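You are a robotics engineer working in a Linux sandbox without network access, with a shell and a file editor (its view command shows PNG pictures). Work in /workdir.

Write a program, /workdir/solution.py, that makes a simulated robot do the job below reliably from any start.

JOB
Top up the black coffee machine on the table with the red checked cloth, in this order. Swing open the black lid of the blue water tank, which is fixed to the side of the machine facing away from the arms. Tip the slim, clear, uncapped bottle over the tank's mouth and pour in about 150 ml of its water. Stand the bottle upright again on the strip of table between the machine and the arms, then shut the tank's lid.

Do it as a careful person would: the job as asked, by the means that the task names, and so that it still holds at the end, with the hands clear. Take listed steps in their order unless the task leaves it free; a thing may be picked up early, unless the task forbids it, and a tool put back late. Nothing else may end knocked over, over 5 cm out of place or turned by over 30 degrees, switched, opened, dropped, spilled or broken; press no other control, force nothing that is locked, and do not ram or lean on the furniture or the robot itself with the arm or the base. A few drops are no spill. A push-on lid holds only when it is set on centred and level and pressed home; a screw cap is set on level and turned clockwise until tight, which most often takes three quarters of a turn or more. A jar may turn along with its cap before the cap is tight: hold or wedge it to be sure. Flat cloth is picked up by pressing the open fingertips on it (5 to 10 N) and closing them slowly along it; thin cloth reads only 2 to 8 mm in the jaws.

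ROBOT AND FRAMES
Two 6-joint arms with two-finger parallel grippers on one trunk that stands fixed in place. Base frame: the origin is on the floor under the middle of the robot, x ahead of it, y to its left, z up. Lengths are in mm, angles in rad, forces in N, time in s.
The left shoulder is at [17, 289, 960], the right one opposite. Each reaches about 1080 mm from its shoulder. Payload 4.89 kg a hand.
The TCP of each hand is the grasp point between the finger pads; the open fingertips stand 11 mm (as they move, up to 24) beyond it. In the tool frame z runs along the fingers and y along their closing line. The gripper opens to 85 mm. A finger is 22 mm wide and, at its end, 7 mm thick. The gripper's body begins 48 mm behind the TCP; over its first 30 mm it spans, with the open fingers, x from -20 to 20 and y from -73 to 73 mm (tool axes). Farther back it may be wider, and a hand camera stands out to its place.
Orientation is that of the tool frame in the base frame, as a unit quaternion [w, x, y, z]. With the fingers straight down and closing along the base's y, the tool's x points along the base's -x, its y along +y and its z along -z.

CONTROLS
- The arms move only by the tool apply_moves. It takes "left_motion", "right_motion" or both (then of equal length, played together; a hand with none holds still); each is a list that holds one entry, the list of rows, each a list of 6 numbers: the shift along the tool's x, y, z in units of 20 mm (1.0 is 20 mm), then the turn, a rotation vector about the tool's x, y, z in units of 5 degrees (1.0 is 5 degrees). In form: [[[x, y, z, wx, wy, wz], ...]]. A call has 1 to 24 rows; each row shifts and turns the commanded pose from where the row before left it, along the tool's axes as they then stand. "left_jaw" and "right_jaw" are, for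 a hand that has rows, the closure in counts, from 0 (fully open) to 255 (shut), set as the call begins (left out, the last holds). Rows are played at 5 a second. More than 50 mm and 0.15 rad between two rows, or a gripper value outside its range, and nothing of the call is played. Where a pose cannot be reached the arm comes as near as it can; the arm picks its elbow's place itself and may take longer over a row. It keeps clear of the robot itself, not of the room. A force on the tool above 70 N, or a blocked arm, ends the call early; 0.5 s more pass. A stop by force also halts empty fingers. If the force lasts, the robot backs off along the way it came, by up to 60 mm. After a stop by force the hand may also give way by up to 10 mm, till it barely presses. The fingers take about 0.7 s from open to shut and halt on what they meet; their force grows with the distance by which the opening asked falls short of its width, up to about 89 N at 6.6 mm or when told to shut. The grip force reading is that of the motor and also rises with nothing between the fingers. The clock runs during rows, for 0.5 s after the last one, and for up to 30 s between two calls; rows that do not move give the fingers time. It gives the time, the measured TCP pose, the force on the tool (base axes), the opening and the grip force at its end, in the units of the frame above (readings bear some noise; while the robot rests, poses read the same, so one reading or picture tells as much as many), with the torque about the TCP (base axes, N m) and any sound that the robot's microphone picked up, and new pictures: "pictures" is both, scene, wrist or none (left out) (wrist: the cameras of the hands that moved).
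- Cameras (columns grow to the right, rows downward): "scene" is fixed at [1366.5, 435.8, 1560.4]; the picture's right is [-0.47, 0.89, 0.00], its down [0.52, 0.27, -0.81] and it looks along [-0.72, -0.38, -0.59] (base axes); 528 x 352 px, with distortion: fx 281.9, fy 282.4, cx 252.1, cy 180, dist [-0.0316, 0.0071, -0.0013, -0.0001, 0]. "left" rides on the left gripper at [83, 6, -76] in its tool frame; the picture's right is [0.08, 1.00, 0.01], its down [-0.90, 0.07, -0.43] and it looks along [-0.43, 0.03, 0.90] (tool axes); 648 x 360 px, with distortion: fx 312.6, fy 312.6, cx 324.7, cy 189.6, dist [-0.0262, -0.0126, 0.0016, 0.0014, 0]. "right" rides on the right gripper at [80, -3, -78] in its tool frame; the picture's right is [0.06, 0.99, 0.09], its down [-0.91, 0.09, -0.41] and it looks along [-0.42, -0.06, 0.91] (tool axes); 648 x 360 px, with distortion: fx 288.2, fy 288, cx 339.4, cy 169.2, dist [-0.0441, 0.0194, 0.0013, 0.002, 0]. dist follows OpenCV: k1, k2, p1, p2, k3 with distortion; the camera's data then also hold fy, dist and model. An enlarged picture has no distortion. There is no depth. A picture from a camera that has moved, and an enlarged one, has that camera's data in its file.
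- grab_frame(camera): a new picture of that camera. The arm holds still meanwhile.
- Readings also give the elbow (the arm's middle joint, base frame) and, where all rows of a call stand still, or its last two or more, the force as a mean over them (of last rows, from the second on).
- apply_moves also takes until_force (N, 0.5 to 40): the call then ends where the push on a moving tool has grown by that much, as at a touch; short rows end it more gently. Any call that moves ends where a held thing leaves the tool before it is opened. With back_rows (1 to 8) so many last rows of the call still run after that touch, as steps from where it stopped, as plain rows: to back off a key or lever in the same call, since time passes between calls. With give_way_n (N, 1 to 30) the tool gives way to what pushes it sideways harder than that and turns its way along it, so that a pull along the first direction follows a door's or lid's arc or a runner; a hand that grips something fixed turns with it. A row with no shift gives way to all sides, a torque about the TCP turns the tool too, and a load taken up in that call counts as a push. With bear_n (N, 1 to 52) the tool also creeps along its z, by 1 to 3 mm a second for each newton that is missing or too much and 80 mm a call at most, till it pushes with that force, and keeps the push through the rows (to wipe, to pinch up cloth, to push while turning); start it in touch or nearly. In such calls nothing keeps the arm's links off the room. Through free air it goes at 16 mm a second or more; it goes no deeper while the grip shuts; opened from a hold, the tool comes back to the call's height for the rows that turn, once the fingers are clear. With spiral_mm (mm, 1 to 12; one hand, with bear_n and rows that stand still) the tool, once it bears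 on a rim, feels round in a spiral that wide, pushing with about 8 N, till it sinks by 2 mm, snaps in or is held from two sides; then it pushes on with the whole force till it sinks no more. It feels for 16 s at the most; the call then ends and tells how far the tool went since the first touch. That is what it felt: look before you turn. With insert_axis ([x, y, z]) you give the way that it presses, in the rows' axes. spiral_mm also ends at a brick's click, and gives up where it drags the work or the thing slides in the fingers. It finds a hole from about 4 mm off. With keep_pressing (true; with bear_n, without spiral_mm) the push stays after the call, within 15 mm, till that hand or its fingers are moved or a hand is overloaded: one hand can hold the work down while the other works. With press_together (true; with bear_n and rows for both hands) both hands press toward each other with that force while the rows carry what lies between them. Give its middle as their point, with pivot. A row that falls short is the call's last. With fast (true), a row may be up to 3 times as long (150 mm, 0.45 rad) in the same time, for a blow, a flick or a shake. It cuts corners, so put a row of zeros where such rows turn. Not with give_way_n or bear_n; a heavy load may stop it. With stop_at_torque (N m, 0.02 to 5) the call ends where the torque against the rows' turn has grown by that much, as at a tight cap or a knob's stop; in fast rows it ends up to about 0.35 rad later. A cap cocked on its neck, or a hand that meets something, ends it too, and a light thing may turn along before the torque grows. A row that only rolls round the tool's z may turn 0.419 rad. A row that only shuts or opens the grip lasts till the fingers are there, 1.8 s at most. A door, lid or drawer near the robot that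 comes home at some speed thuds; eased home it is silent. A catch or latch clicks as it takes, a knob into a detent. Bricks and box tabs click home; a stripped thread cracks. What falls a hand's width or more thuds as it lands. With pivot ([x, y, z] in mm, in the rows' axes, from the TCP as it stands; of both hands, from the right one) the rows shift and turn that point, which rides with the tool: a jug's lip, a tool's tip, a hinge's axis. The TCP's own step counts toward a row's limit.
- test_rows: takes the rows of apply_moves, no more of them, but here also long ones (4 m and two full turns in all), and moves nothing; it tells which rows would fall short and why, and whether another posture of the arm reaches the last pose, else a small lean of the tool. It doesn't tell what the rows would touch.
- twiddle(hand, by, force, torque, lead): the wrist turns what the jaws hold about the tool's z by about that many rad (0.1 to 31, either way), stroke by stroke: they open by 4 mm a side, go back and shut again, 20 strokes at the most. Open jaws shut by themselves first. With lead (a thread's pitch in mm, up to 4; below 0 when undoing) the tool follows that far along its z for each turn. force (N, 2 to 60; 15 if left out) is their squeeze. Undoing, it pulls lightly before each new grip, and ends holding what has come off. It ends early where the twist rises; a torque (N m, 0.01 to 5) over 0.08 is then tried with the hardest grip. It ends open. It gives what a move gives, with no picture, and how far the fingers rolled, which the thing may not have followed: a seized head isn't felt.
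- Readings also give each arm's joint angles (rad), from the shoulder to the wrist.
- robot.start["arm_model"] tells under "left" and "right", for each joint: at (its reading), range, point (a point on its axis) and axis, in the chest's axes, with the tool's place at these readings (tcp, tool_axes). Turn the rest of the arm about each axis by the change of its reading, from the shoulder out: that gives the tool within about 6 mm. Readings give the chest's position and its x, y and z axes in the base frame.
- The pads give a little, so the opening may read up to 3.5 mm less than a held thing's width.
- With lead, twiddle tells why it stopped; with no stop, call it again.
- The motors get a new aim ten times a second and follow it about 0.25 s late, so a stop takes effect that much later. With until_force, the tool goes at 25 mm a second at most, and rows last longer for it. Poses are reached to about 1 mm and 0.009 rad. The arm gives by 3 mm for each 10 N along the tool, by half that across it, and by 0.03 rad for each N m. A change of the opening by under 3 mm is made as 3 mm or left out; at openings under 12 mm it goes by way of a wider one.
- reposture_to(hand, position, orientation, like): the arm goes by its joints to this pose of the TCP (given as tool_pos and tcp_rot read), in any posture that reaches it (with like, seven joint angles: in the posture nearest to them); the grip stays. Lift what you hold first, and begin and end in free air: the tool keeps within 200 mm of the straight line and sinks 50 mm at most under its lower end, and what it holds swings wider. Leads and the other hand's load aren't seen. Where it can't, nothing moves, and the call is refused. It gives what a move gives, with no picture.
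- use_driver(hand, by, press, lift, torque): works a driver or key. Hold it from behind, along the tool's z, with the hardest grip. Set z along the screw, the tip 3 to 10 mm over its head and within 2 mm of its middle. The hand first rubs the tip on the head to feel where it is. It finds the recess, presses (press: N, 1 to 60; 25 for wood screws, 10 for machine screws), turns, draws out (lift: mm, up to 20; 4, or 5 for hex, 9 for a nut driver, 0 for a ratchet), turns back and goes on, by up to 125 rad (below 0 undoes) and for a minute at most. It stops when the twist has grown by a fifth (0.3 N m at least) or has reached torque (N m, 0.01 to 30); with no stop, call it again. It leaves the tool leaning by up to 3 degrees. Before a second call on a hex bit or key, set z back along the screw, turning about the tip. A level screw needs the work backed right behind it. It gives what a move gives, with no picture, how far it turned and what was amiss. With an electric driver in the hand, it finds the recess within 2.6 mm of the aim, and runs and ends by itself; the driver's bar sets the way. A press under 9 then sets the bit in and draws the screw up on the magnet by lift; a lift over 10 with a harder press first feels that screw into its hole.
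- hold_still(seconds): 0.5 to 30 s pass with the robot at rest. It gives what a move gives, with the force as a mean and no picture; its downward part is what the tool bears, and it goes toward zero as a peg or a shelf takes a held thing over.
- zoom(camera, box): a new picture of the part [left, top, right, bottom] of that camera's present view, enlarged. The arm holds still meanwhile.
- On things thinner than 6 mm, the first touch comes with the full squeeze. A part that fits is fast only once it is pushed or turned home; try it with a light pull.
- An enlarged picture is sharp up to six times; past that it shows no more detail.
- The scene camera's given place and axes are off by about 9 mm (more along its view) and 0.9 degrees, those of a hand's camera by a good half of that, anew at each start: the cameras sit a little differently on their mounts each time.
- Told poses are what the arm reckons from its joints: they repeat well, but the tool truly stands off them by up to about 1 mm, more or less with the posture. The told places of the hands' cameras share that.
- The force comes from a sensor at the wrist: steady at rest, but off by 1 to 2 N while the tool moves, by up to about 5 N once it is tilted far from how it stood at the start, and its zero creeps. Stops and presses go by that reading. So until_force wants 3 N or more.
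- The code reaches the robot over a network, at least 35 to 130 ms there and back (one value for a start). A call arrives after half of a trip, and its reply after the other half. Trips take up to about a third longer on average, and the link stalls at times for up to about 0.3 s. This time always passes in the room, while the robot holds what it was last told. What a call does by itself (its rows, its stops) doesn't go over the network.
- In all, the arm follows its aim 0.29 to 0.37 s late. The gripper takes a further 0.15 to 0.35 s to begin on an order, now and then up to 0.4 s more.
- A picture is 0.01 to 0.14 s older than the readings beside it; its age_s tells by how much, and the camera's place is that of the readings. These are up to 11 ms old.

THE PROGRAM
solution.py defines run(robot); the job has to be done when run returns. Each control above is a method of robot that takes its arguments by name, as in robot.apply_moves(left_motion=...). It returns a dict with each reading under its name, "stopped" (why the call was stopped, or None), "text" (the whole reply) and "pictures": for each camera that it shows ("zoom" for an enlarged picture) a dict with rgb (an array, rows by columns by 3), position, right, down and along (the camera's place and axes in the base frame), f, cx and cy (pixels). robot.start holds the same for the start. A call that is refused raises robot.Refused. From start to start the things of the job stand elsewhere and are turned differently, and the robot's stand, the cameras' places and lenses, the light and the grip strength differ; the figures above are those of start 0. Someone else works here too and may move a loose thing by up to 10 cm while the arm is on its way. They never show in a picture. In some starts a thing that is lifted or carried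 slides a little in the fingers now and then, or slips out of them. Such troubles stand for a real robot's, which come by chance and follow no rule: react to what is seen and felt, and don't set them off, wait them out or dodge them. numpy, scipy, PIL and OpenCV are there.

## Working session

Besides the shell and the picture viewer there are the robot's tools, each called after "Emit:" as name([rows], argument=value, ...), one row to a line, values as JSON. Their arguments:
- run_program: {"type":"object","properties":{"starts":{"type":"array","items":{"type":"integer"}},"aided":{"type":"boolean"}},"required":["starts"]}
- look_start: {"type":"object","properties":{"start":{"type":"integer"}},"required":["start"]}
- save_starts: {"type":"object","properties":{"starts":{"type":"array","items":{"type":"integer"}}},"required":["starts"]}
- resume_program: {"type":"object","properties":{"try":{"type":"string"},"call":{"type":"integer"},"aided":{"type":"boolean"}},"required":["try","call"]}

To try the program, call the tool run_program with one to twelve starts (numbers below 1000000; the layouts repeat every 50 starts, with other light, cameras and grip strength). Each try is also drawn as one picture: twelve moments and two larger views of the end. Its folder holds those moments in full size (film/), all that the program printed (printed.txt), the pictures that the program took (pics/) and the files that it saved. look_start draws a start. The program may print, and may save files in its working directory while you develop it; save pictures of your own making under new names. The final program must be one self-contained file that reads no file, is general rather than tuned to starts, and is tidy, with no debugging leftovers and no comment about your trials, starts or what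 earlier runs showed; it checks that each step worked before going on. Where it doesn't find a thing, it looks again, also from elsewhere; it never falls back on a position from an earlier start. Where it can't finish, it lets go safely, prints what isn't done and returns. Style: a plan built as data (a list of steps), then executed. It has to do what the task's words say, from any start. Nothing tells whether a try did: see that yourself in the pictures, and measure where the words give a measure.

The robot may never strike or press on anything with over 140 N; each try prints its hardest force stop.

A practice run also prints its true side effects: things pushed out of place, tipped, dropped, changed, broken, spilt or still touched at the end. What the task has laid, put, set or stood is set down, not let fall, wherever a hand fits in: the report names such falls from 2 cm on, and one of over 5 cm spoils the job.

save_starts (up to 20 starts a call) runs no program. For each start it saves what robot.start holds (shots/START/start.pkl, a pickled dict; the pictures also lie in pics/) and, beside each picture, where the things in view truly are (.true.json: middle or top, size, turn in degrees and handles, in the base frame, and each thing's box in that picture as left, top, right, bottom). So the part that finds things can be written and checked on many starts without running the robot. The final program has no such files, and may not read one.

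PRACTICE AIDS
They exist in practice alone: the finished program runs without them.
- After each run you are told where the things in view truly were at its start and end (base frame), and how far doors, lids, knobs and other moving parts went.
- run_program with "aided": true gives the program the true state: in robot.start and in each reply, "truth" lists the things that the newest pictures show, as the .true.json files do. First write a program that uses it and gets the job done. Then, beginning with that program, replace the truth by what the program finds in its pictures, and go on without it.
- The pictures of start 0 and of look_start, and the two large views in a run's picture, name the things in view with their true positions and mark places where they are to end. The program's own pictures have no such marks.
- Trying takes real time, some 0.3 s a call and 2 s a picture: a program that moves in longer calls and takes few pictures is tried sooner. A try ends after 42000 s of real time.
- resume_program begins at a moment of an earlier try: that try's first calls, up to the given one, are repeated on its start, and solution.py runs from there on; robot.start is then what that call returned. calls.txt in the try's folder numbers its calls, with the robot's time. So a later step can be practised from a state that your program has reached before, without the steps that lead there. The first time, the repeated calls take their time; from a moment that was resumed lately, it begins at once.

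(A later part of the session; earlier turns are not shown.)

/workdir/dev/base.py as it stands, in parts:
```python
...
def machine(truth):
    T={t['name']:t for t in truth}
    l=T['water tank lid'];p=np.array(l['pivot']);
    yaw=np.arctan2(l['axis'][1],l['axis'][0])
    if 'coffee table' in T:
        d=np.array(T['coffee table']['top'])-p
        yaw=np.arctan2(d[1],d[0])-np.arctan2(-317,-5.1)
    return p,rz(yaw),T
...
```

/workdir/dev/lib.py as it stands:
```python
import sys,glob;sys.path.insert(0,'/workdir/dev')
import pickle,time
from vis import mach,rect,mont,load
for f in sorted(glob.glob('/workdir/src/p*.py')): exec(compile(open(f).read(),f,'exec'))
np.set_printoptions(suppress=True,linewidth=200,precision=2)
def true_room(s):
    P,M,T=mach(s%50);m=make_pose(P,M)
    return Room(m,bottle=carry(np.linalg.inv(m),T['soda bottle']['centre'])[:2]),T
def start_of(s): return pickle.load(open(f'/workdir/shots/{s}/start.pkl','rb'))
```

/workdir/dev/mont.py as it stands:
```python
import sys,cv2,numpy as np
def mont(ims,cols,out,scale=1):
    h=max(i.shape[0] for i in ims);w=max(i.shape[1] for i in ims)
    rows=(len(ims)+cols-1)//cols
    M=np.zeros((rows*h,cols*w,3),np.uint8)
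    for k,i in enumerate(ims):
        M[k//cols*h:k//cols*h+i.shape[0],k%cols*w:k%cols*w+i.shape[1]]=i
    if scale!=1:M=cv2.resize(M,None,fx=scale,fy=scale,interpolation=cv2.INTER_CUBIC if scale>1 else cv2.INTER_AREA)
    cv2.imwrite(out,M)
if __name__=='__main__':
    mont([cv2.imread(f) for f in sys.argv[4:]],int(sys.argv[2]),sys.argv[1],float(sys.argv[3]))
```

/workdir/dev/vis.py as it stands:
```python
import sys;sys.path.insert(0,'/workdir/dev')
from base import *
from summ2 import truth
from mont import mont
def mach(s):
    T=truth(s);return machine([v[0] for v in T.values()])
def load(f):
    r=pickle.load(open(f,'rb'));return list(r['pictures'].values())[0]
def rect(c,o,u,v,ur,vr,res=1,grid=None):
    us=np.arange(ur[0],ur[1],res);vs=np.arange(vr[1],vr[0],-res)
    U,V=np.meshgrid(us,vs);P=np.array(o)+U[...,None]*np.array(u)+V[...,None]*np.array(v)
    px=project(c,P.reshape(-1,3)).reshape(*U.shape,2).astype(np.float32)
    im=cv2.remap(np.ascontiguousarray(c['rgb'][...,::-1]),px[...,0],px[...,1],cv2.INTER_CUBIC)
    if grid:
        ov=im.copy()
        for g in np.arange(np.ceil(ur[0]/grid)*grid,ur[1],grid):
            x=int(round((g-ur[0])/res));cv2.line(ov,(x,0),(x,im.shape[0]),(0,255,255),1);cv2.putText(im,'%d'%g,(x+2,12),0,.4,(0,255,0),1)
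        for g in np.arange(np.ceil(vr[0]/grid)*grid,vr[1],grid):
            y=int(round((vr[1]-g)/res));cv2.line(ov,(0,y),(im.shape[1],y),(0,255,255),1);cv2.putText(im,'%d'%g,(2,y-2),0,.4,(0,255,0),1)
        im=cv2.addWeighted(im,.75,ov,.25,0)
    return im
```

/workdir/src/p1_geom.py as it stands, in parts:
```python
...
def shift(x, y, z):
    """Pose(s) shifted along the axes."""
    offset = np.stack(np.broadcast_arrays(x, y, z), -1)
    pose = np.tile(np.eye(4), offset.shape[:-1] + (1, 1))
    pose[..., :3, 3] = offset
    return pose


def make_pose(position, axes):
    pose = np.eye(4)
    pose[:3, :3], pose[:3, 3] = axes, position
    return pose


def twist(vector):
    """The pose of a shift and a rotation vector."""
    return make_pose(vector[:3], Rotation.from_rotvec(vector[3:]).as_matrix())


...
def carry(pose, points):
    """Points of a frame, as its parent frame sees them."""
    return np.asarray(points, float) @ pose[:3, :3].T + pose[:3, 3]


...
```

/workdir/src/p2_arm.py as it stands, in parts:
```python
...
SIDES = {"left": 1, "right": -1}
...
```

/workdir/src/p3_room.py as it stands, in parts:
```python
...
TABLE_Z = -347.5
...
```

Emit:
resume_program(try="runs/013_start2", call=325, aided=true)

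```text
start 2: the program ran to its end; ended at 704 s after 72 calls; force stops 0; side effects: none; picture: runs/014_start2/film.png
truly, at the start (base frame, mm): water tank lid middle [620.0, 226.0, 1051.0], turned to -0.0 degrees (shut 0.0, open 80.0); soda bottle middle [605.0, -223.0, 808.0], turned 4.0 degrees; coffee machine water tank middle [623.0, 221.0, 914.0], turned -58.0 degrees; coffee table top [787.0, -112.0, 711.0], turned -148.0 degrees; paper cup middle [622.0, 86.0, 1225.0], turned 175.0 degrees; paper cup middle [622.0, 86.0, 1191.0], turned 175.0 degrees; paper cup middle [622.0, 86.0, 1156.0], turned 175.0 degrees; capsule flap middle [565.0, 14.0, 1020.0], turned to -0.0 degrees (shut 0.0, open 85.0); paper cup middle [622.0, 86.0, 1122.0], turned 175.0 degrees; paper cup middle [678.0, -3.0, 1122.0], turned 175.0 degrees; paper cup middle [685.0, 131.0, 1225.0], turned 175.0 degrees; small coffee button middle [656.0, -40.0, 1021.0], slid to -0.0 (shut 0.0, open 4.0); paper cup middle [685.0, 131.0, 1191.0], turned 175.0 degrees; paper cup middle [685.0, 131.0, 1156.0], turned 175.0 degrees; paper cup middle [685.0, 131.0, 1122.0], turned 175.0 degrees; large coffee button middle [656.0, -40.0, 981.0], slid to -0.0 (shut 0.0, open 4.0)
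truly, at the end (base frame, mm): water tank lid middle [620.0, 226.0, 1051.0], turned to -0.0 degrees (shut 0.0, open 80.0); soda bottle middle [657.0, -194.0, 808.0], turned 3.0 degrees; coffee machine water tank middle [623.0, 221.0, 914.0], turned -58.0 degrees; coffee table top [787.0, -112.0, 711.0], turned -148.0 degrees; paper cup middle [685.0, 131.0, 1122.0], turned 175.0 degrees; paper cup middle [685.0, 131.0, 1156.0], turned 175.0 degrees; paper cup middle [685.0, 131.0, 1191.0], turned 175.0 degrees; paper cup middle [622.0, 86.0, 1122.0], turned 175.0 degrees; paper cup middle [685.0, 131.0, 1225.0], turned 175.0 degrees; paper cup middle [622.0, 86.0, 1156.0], turned 175.0 degrees; paper cup middle [622.0, 86.0, 1191.0], turned 175.0 degrees; paper cup middle [622.0, 86.0, 1225.0], turned 175.0 degrees; sugar sachet middle [764.0, 77.0, 1098.0], turned 31.0 degrees; sugar sachet middle [762.0, 76.0, 1139.0], turned 29.0 degrees; wooden stirrer middle [756.0, 70.0, 1144.0], turned 32.0 degrees; clear food tub middle [765.0, 55.0, 1102.0], turned 32.0 degrees
truly, parts that move: water tank lid turns from 0 (shut) to 80 (open) degrees: -0 at the start, -0 to 80 on the way, -0 at the end; capsule flap turns from 0 (shut) to 85 (open) degrees: -0 at the start, -0 to -0 on the way, -0 at the end; small coffee button slides from 0 (shut) to 4 (open) mm: -0 at the start, -0 to -0 on the way, -0 at the end; large coffee button slides from 0 (shut) to 4 (open) mm: -0 at the start, -0 to -0 on the way, -0 at the end; coffee machine power switch turns from 0 (shut) to 90 (open) degrees: 90 at the start, 90 to 90 on the way, 90 at the end; hot water button slides from 0 (shut) to 4 (open) mm: -0 at the start, -0 to -0 on the way, -0 at the end; used capsule drawer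 slides from 0 (shut) to 100 (open) mm: 0 at the start, 0 to 0 on the way, 0 at the end
-0. -0.  0. -0.] 648.6
80 None [-0.6   0.18 -0.18] [ 0.05 -1.11 -0.33  0.    0.    0.  ] [] []
70 None [-0.85  0.78 -0.27] [ 0.28 -0.45 -0.51 -0.    0.    0.01] [] []
60 None [-0.24  0.58  0.12] [ 0.42 -1.15 -0.89  0.    0.01 -0.  ] [] []
50 None [-0.67  1.02 -0.01] [ 0.03 -0.47 -0.35 -0.   -0.    0.  ] [] []
40 None [-0.59  0.7   0.34] [-0.19 -0.56 -0.01 -0.    0.01  0.  ] [] []
   truth lid 37.7
   truth {'name': 'soda bottle', 'centre': [657.0, -194.0, 808.0], 'yaw': 3.0, 'tilt': 0, 'foot_top_z': [711.0, 906.0]}
30 None [-0.3   0.54  0.4 ] [-0.39 -1.02 -0.51 -0.    0.   -0.  ] [] []
20 None [-0.64 -0.07  1.22] [-0.42 -1.27 -0.32 -0.    0.   -0.  ] [] []
15 None [-0.26  1.1   0.98] [-0.54 -0.64 -0.9   0.    0.    0.01] [] []
10 None [-0.53  0.81  0.56] [-0.9  -0.56 -0.55 -0.    0.    0.01] [] []
8 None [-0.27  1.04  0.85] [-0.62 -0.88 -0.42  0.    0.    0.  ] [] []
   truth lid 5.4
   truth {'name': 'soda bottle', 'centre': [657.0, -194.0, 808.0], 'yaw': 3.0, 'tilt': 0, 'foot_top_z': [711.0, 906.0]}
6 None [-0.17  0.51  1.69] [-0.62 -0.52  0.13 -0.    0.    0.  ] [] []
5 None [-0.2   1.26  2.16] [-0.52 -0.47 -0.12 -0.    0.    0.01] [] []
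4 None [0.76 1.65 8.8 ] [-0.67  1.37 -0.17 -0.01  0.    0.  ] [] []
   truth lid 2.4
   truth {'name': 'soda bottle', 'centre': [657.0, -194.0, 808.0], 'yaw': 3.0, 'tilt': 0, 'foot_top_z': [711.0, 906.0]}
3 None [ 1.86  0.36 15.62] [-0.67  2.93 -0.16 -0.01 -0.   -0.  ] [] []
2 None [ 2.6   0.62 21.17] [-0.65  4.89 -0.23 -0.01  0.   -0.  ] [] []
   truth lid 2.1
   truth {'name': 'soda bottle', 'centre': [657.0, -194.0, 808.0], 'yaw': 3.0, 'tilt': 0, 'foot_top_z': [711.0, 906.0]}
1 None [ 4.45 -0.03 27.21] [-0.85  6.55 -0.25 -0.01  0.   -0.  ] [] []
0 None [ 5.57 -0.94 34.43] [-0.84  8.41 -0.35 -0.01  0.   -0.01] [] []
   truth lid 1.7
   truth {'name': 'soda bottle', 'centre': [657.0, -194.0, 808.0], 'yaw': 3.0, 'tilt': 0, 'foot_top_z': [711.0, 906.0]}
-1 None [ 5.82 -1.71 33.34] [-0.91  8.23 -0.66 -0.01  0.   -0.  ] ['heard: click'] []
-2 None [ 6.16 -2.37 36.42] [-0.76  9.26 -0.28 -0.01  0.01 -0.  ] [] []
   truth lid -0.0
   truth {'name': 'soda bottle', 'centre': [657.0, -194.0, 808.0], 'yaw': 3.0, 'tilt': 0, 'foot_top_z': [711.0, 906.0]}
-3 None [ 7.55 -4.31 44.15] [-0.75 11.39 -0.4  -0.01  0.01 -0.01] [] []
-4 None [ 9.89 -4.27 53.84] [-0.61 13.71 -0.48 -0.02  0.01 -0.  ] [] []
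   truth lid -0.0
   truth {'name': 'soda bottle', 'centre': [657.0, -194.0, 808.0], 'yaw': 3.0, 'tilt': 0, 'foot_top_z': [711.0, 906.0]}
```

```bash
cd /workdir && head -22 runs/014_start2/printed.txt | cut -c1-250; python3 - <<'EOF'
import pickle,glob
for f in sorted(glob.glob('/workdir/runs/014_start2/*.pkl'))[-1:]:
    r=pickle.load(open(f,'rb'));print(r.keys(),r['state'].keys(),{k:v for k,v in list(r['pictures'].values())[0].items() if k!='rgb'})
r=pickle.load(open('/workdir/shots/3/start.pkl','rb'));print({k:{a:b for a,b in v.items() if a!='rgb'} for k,v in r['pictures'].items()})
EOF
python3 dev/mont.py pics/m4.png 5 0.5 $(for s in 1 3 4 5 7 8 9 12 13 19 20 25 28 50019 900029; do echo shots/$s/pics/000_left.png shots/$s/pics/000_right.png; done)
```

```text
go right 7 None [ 2.3  -0.69 -1.58 -0.   -0.01  0.  ] [ 0.    0.01 -0.01 -0.01 -0.   -0.01] 624.2
   truth lid 80.0
   truth {'name': 'soda bottle', 'centre': [657.0, -194.0, 876.0], 'yaw': 3.0, 'tilt': 0, 'foot_top_z': [778.0, 973.0]}
stopped in row 11 (right hand): the force on the tool changed by as much as was asked; the commanded pose now lies on the row's line, as far along as the tool got -0.10000000000002274 [-0.22 -0.14  1.39] []
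["right joints allow a turn about the tool's z of: [2.269, -3.665]"] 85.1
   truth lid 80.0
   truth {'name': 'soda bottle', 'centre': [657.0, -194.0, 808.0], 'yaw': 3.0, 'tilt': 0, 'foot_top_z': [711.0, 906.0]}
   truth lid 80.0
   truth {'name': 'soda bottle', 'centre': [657.0, -194.0, 808.0], 'yaw': 3.0, 'tilt': 0, 'foot_top_z': [711.0, 906.0]}
go right 2 None [-0.74  0.06  0.32  0.    0.   -0.  ] [-0. -0.  0. -0. -0.  0.] 640.6
(np.float64(1.2672750765251064), Stroke(hand='left', side=1, style=array([ 67.  , 134.  ,   1.05,   0.  ,  -0.44,   3.14])), np.float64(0.29063391887419066), np.float64(20.115190008829597), np.float64(8.398595444441199))
(np.float64(1.24764012244017), Stroke(hand='left', side=1, style=array([ 67.  , 134.  ,   1.05,   0.26,  -0.44,   3.14])), np.float64(0.29063391887419066), np.float64(20.115190008829597), np.float64(8.398595444441199))
(np.float64(1.228005168355234), Stroke(hand='left', side=1, style=array([ 67.  , 134.  ,   1.05,   0.52,  -0.44,   3.14])), np.float64(0.29063391887419066), np.float64(20.115190008829597), np.float64(8.398595444441199))
go left 2 None [ 0.65 -0.53 -0.8   0.01 -0.    0.  ] [ 0.  0. -0. -0.  0. -0.] 648.6
80 None [-0.6   0.18 -0.18] [ 0.05 -1.11 -0.33  0.    0.    0.  ] [] []
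70 None [-0.85  0.78 -0.27] [ 0.28 -0.45 -0.51 -0.    0.    0.01] [] []
60 None [-0.24  0.58  0.12] [ 0.42 -1.15 -0.89  0.    0.01 -0.  ] [] []
50 None [-0.67  1.02 -0.01] [ 0.03 -0.47 -0.35 -0.   -0.    0.  ] [] []
40 None [-0.59  0.7   0.34] [-0.19 -0.56 -0.01 -0.    0.01  0.  ] [] []
   truth lid 37.7
   truth {'name': 'soda bottle', 'centre': [657.0, -194.0, 808.0], 'yaw': 3.0, 'tilt': 0, 'foot_top_z': [711.0, 906.0]}
30 None [-0.3   0.54  0.4 ] [-0.39 -1.02 -0.51 -0.    0.   -0.  ] [] []
dict_keys(['stopped', 'text', 'taken', 'truth', 'pictures', 'state']) dict_keys(['stopped', 'text', 't', 'left_tool_pos', 'left_tcp_rot', 'left_force', 'left_moment', 'left_width', 'left_gripper_force', 'left_joint angles', 'left_elbow', 'right_tool_pos', 'right_tcp_rot', 'right_force', 'right_moment', 'right_width', 'right_gripper_force', 'right_joint angles', 'right_elbow', "left joints allow a turn about the tool's z of", 'chest position', 'chest axes', 'truth']) {'position': array([ 600.1,  451.7, 1082.4]), 'right': array([-0.0996,  0.0616, -0.9931]), 'down': array([ 0.9899, -0.0949, -0.1051]), 'along': array([-0.1007, -0.9936, -0.0516]), 'f': 268.1, 'cx': 321.3, 'cy': 179.4, 'fy': 268.7, 'dist': array([-0.072 ,  0.0425,  0.0005, -0.0005,  0.    ]), 'model': 'radial', 'age_s': 0.082}
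{'scene': {'position': array([1615.5,  192.6, 1969.3]), 'right': array([-0.1485,  0.9889,  0.    ]), 'down': array([ 0.7021,  0.1055, -0.7042]), 'along': array([-0.6964, -0.1046, -0.71  ]), 'f': 383.9, 'cx': 256.5, 'cy': 184.0, 'fy': 384.9, 'dist': array([-0.0805,  0.0162, -0.0001, -0.0005,  0.    ]), 'model': 'radial', 'age_s': 0.045}, 'right': {'position': array([ 308.6,  -60.4, 1414.2]), 'right': array([-0.0673,  0.9975, -0.0249]), 'down': array([0.9058, 0.0716, 0.4177]), 'along': array([ 0.4183,  0.0056, -0.9083]), 'f': 257.0, 'cx': 322.6, 'cy': 180.4, 'fy': 256.3, 'dist': array([-0.0822,  0.0245, -0.0004,  0.0002,  0.    ]), 'model': 'radial', 'age_s': 0.041}, 'left': {'position': array([ 257.2,  196.2, 1412.9]), 'right': array([ 0.015 ,  0.9989, -0.0451]), 'down': array([0.9284, 0.0029, 0.3717]), 'along': array([ 0.3714, -0.0475, -0.9273]), 'f': 258.0, 'cx': 325.9, 'cy': 178.0, 'fy': 258.1, 'dist': array([-0.0101,  0.0079,  0.0009, -0.0016,  0.    ]), 'model': 'radial', 'age_s': 0.034}}
```

View /workdir/pics/m4.png

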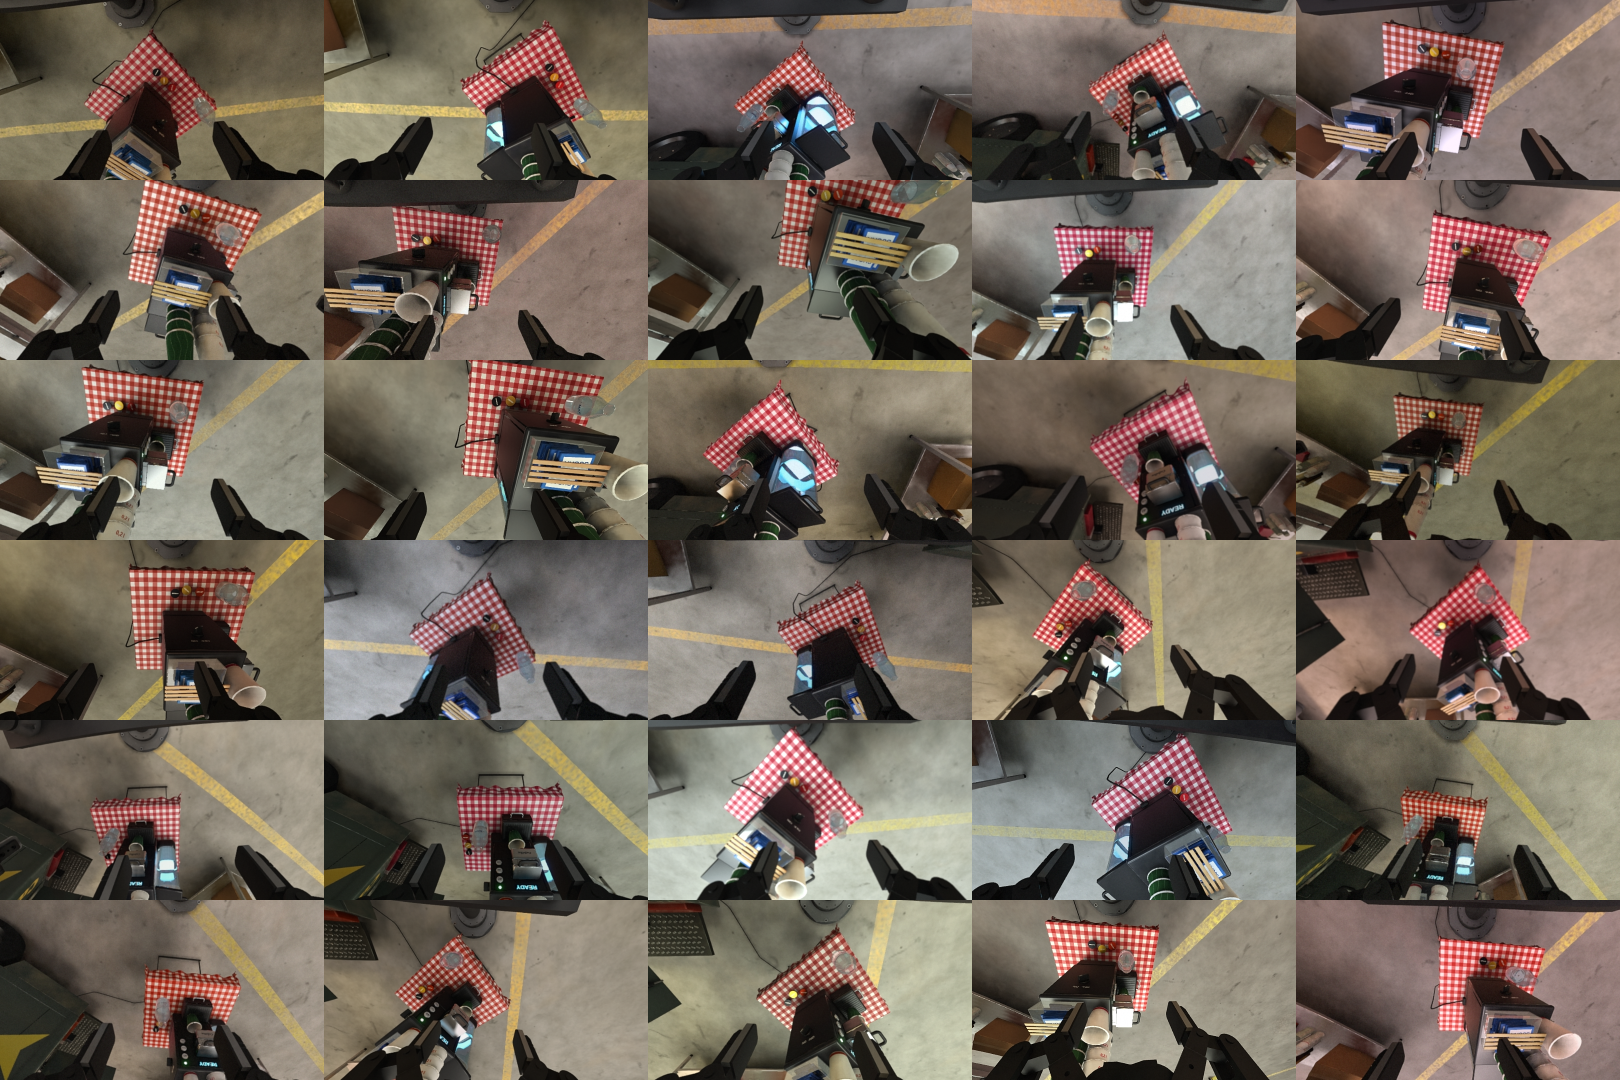

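```bash
cd /workdir && cat > src/p6_see.py <<'EOF'


# ---------------------------------------------------------------- pictures

class View:
    """One picture. Its camera's pose is the told one, put right by the camera's entry in mounts."""

    def __init__(self, camera, picture, mounts):
        self.camera, self.mounts = camera, mounts
        self.rgb = np.asarray(picture["rgb"], np.float32)
        axes = np.column_stack([picture["right"], picture["down"], picture["along"]])
        self.told = make_pose(picture["position"], Rotation.from_matrix(axes).as_matrix())
        self.focus = np.array([picture["f"], picture.get("fy") or picture["f"]])
        self.centre = np.array([picture["cx"], picture["cy"]])
        self.dist = np.zeros(5) if picture.get("dist") is None else np.asarray(picture["dist"])
        self.redness = (self.rgb[..., 0] - self.rgb[..., 1]) / (self.rgb[..., 0] + self.rgb[..., 1] + 30)

    @property
    def pose(self):
        return self.told @ twist(self.mounts[self.camera])

    def pixels(self, points):
        """Where points of the base frame appear; NaN if they lie behind or far beside the camera."""
        x, y, z = np.moveaxis(carry(np.linalg.inv(self.pose), points), -1, 0)
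        z = np.where(z > 0.45 * np.hypot(x, y), z, np.nan)
        x, y = x / z, y / z
        k1, k2, p1, p2, k3 = self.dist
        r = x * x + y * y
        gain = 1 + r * (k1 + r * (k2 + r * k3))
        bent = [x * gain + 2 * p1 * x * y + p2 * (r + 2 * x * x), y * gain + 2 * p2 * x * y + p1 * (r + 2 * y * y)]
        return np.stack(bent, -1) * self.focus + self.centre


def sample(image, pixels):
    """The image's values at pixels, NaN outside it."""
    flat = np.nan_to_num(pixels, nan=-9).reshape(len(pixels), -1, 2).astype(np.float32)
    values = cv2.remap(image, flat, None, cv2.INTER_LINEAR, borderMode=cv2.BORDER_CONSTANT, borderValue=(np.nan,) * 4)
    return values.reshape(pixels.shape[:-1] + image.shape[2:])


# ---------------------------------------------------------------- finding the table and the machine

CHECK = 37.5
CHECK_MIDDLE = np.array([0.0, 0.0, TABLE_Z])
CELL = 12


def floor_plan(frame, reach, step):
    """A square of points in a frame's x-y plane, indexed by x and y."""
    line = np.arange(-reach + step / 2, reach, step)
    return carry(frame, np.stack([*np.meshgrid(line, line, indexing="ij"), np.zeros((len(line),) * 2)], -1))


def read_checks(view, cloth, reach):
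    """For points of the cloth's plane: the check pattern's two waves, and whether it shows clean there."""
    points = floor_plan(cloth, reach, CHECK / CELL)
    redness = sample(view.redness, view.pixels(points))
    shown = ndimage.minimum_filter(np.isfinite(redness), CELL + 1, mode="constant")
    redness = np.nan_to_num(redness).astype(float)
    window = np.r_[0.5, np.ones(CELL - 1), 0.5] / CELL

    def mean(values):
        return cv2.sepFilter2D(values, -1, window, window)

    phase = 2 * np.pi / CHECK * carry(np.linalg.inv(cloth), points)[..., :2]
    waves = mean(redness[..., None] * np.cos(phase)) + 1j * mean(redness[..., None] * np.sin(phase))
    power = np.abs(waves).prod(-1)
    clean = shown & (4 * power > 0.72 * (mean(redness ** 2) - mean(redness) ** 2)) & (power > 0.03 ** 2)
    if clean.any():
        clean &= power > 0.35 * np.median(power[clean])
    return points, waves, clean, shown
EOF
cat > dev/t_cloth.py <<'EOF'
from lib import *
import os
S=sorted(int(d) for d in os.listdir('/workdir/shots'))
out=[];ims=[]
for s in S:
    st=start_of(s);room,T=true_room(s);mounts={c:np.zeros(6) for c in st['pictures']}
    for c in SIDES:
        v=View(c,st['pictures'][c],mounts);cloth=room.machine@shift(0,-112.5,TABLE_Z)
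        pts,w,clean,shown=read_checks(v,cloth,450)
        if not clean.any():print(s,c,'none');continue
        m=w[clean].mean(0);d=np.angle(w[clean]/m)*CHECK/2/np.pi;p=carry(np.linalg.inv(room.machine),pts[clean])
        A=np.c_[p[:,:2]-[0,-150],np.ones(len(p))];k=np.linalg.lstsq(A,d,rcond=None)[0]
        out.append(np.r_[np.angle(m)*CHECK/2/np.pi+k[2],k[:2].ravel()*1000,np.abs(w[clean]).mean(0)])
        print(s,c,clean.sum()//144,out[-1])
        if len(ims)<20:
            im=np.nan_to_num(sample(v.rgb,v.pixels(pts)))[...,::-1].copy();im[clean,1]=255;ims.append(im.astype(np.uint8))
out=np.array(out);print(np.median(out,0),out.std(0))
cv2.imwrite('/workdir/pics/m4.png',np.vstack([np.hstack(ims[i:i+5]) for i in range(0,20,5)]))
EOF
cd dev && time python3 t_cloth.py | awk 'NR%3==0'
```

```text
1 left 86 [ 18.56 -13.29   3.46   2.96  16.18  30.12   0.06   0.06]
2 right 64 [ -1.96 -10.15  49.96  -1.63   3.57  26.36   0.06   0.06]
4 left 75 [-13.09 -10.27 -29.72   0.71 -21.12  38.58   0.05   0.05]
5 right 46 [  7.57 -18.95  43.91   9.54  -7.58  22.92   0.06   0.07]
7 left 77 [  3.45  -9.29  11.23   1.25 -19.98  27.79   0.07   0.06]
8 right 71 [ 12.89 -16.47  44.59  -1.56   3.86  20.5    0.07   0.07]
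10 left 73 [-11.    22.45 -26.88  -4.27 -24.26  35.37   0.06   0.06]
11 right 81 [ 14.25 -14.31  33.41  10.41  -5.11  12.81   0.07   0.07]
13 left 89 [ 2.06 -8.04 27.64  2.83  6.09 27.46  0.05  0.05]
14 right 74 [ 3.19 16.82 32.56  0.59  0.26  8.42  0.05  0.06]
16 left 76 [  1.89 -14.21  42.69   7.41  -7.37  18.96   0.07   0.06]
17 right 87 [ 3.5  -7.1  17.26  6.8   4.45 27.85  0.05  0.05]
19 left 73 [  5.33  -5.99  38.07   8.84 -10.2   16.02   0.06   0.07]
20 right 71 [ -0.25 -16.8   19.85  -6.7    6.09  27.77   0.06   0.07]
22 left 69 [-4.57 -9.81 48.72 -0.03 -1.69 26.72  0.06  0.05]
23 right 71 [ 1.29 -5.97 47.22  7.69 -6.31 21.54  0.07  0.07]
25 left 85 [  1.33 -14.35  37.87  -0.32   0.09  12.91   0.06   0.06]
26 right 77 [  1.63 -16.51  38.49  12.27  -4.09  24.83   0.06   0.06]
28 left 60 [ 11.25 -13.02  60.9   -2.18  -1.82  36.3    0.06   0.07]
29 right 79 [  0.38 -11.85  38.33  -5.86   8.5   15.86   0.05   0.05]
51 left 84 [ 6.53 -9.89 35.31 -1.25  2.16 12.65  0.06  0.06]
52 right 66 [ 3.29  9.97 36.39 -4.92 -2.88 39.21  0.06  0.06]
54 left 67 [  7.96  -6.85  16.38   0.19 -15.57  27.25   0.06   0.06]
55 right 55 [  9.27 -16.61  47.16   5.95  -4.09  22.28   0.06   0.06]
57 left 76 [  3.78 -11.86  43.2    4.13  -5.36  20.99   0.05   0.05]
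58 right 81 [11.94 20.87 38.14  7.32  3.47 31.09  0.07  0.06]
1010 left 71 [ -3.4   18.22   8.52  -0.36 -16.75  23.79   0.07   0.07]
1011 right 83 [-21.3  -12.38  46.57   3.1    2.27  27.16   0.07   0.07]
1013 left 89 [ 8.1  -0.34  5.51 -4.97 21.39 35.11  0.07  0.07]
1014 right 75 [ 2.63 14.42 36.51 -4.95 -0.05 10.51  0.06  0.07]
50020 left 51 [ 22.85 -16.98  23.91  -6.73   0.33   3.65   0.06   0.06]
50025 right 50 [ 1.35 16.65 50.99  5.41 -0.37 28.55  0.07  0.07]
900029 left 73 [ 9.62 17.65 38.06  6.48 -2.72  7.37  0.07  0.07]
real	0m5.518s
user	0m3.583s
sys	0m0.359s
```

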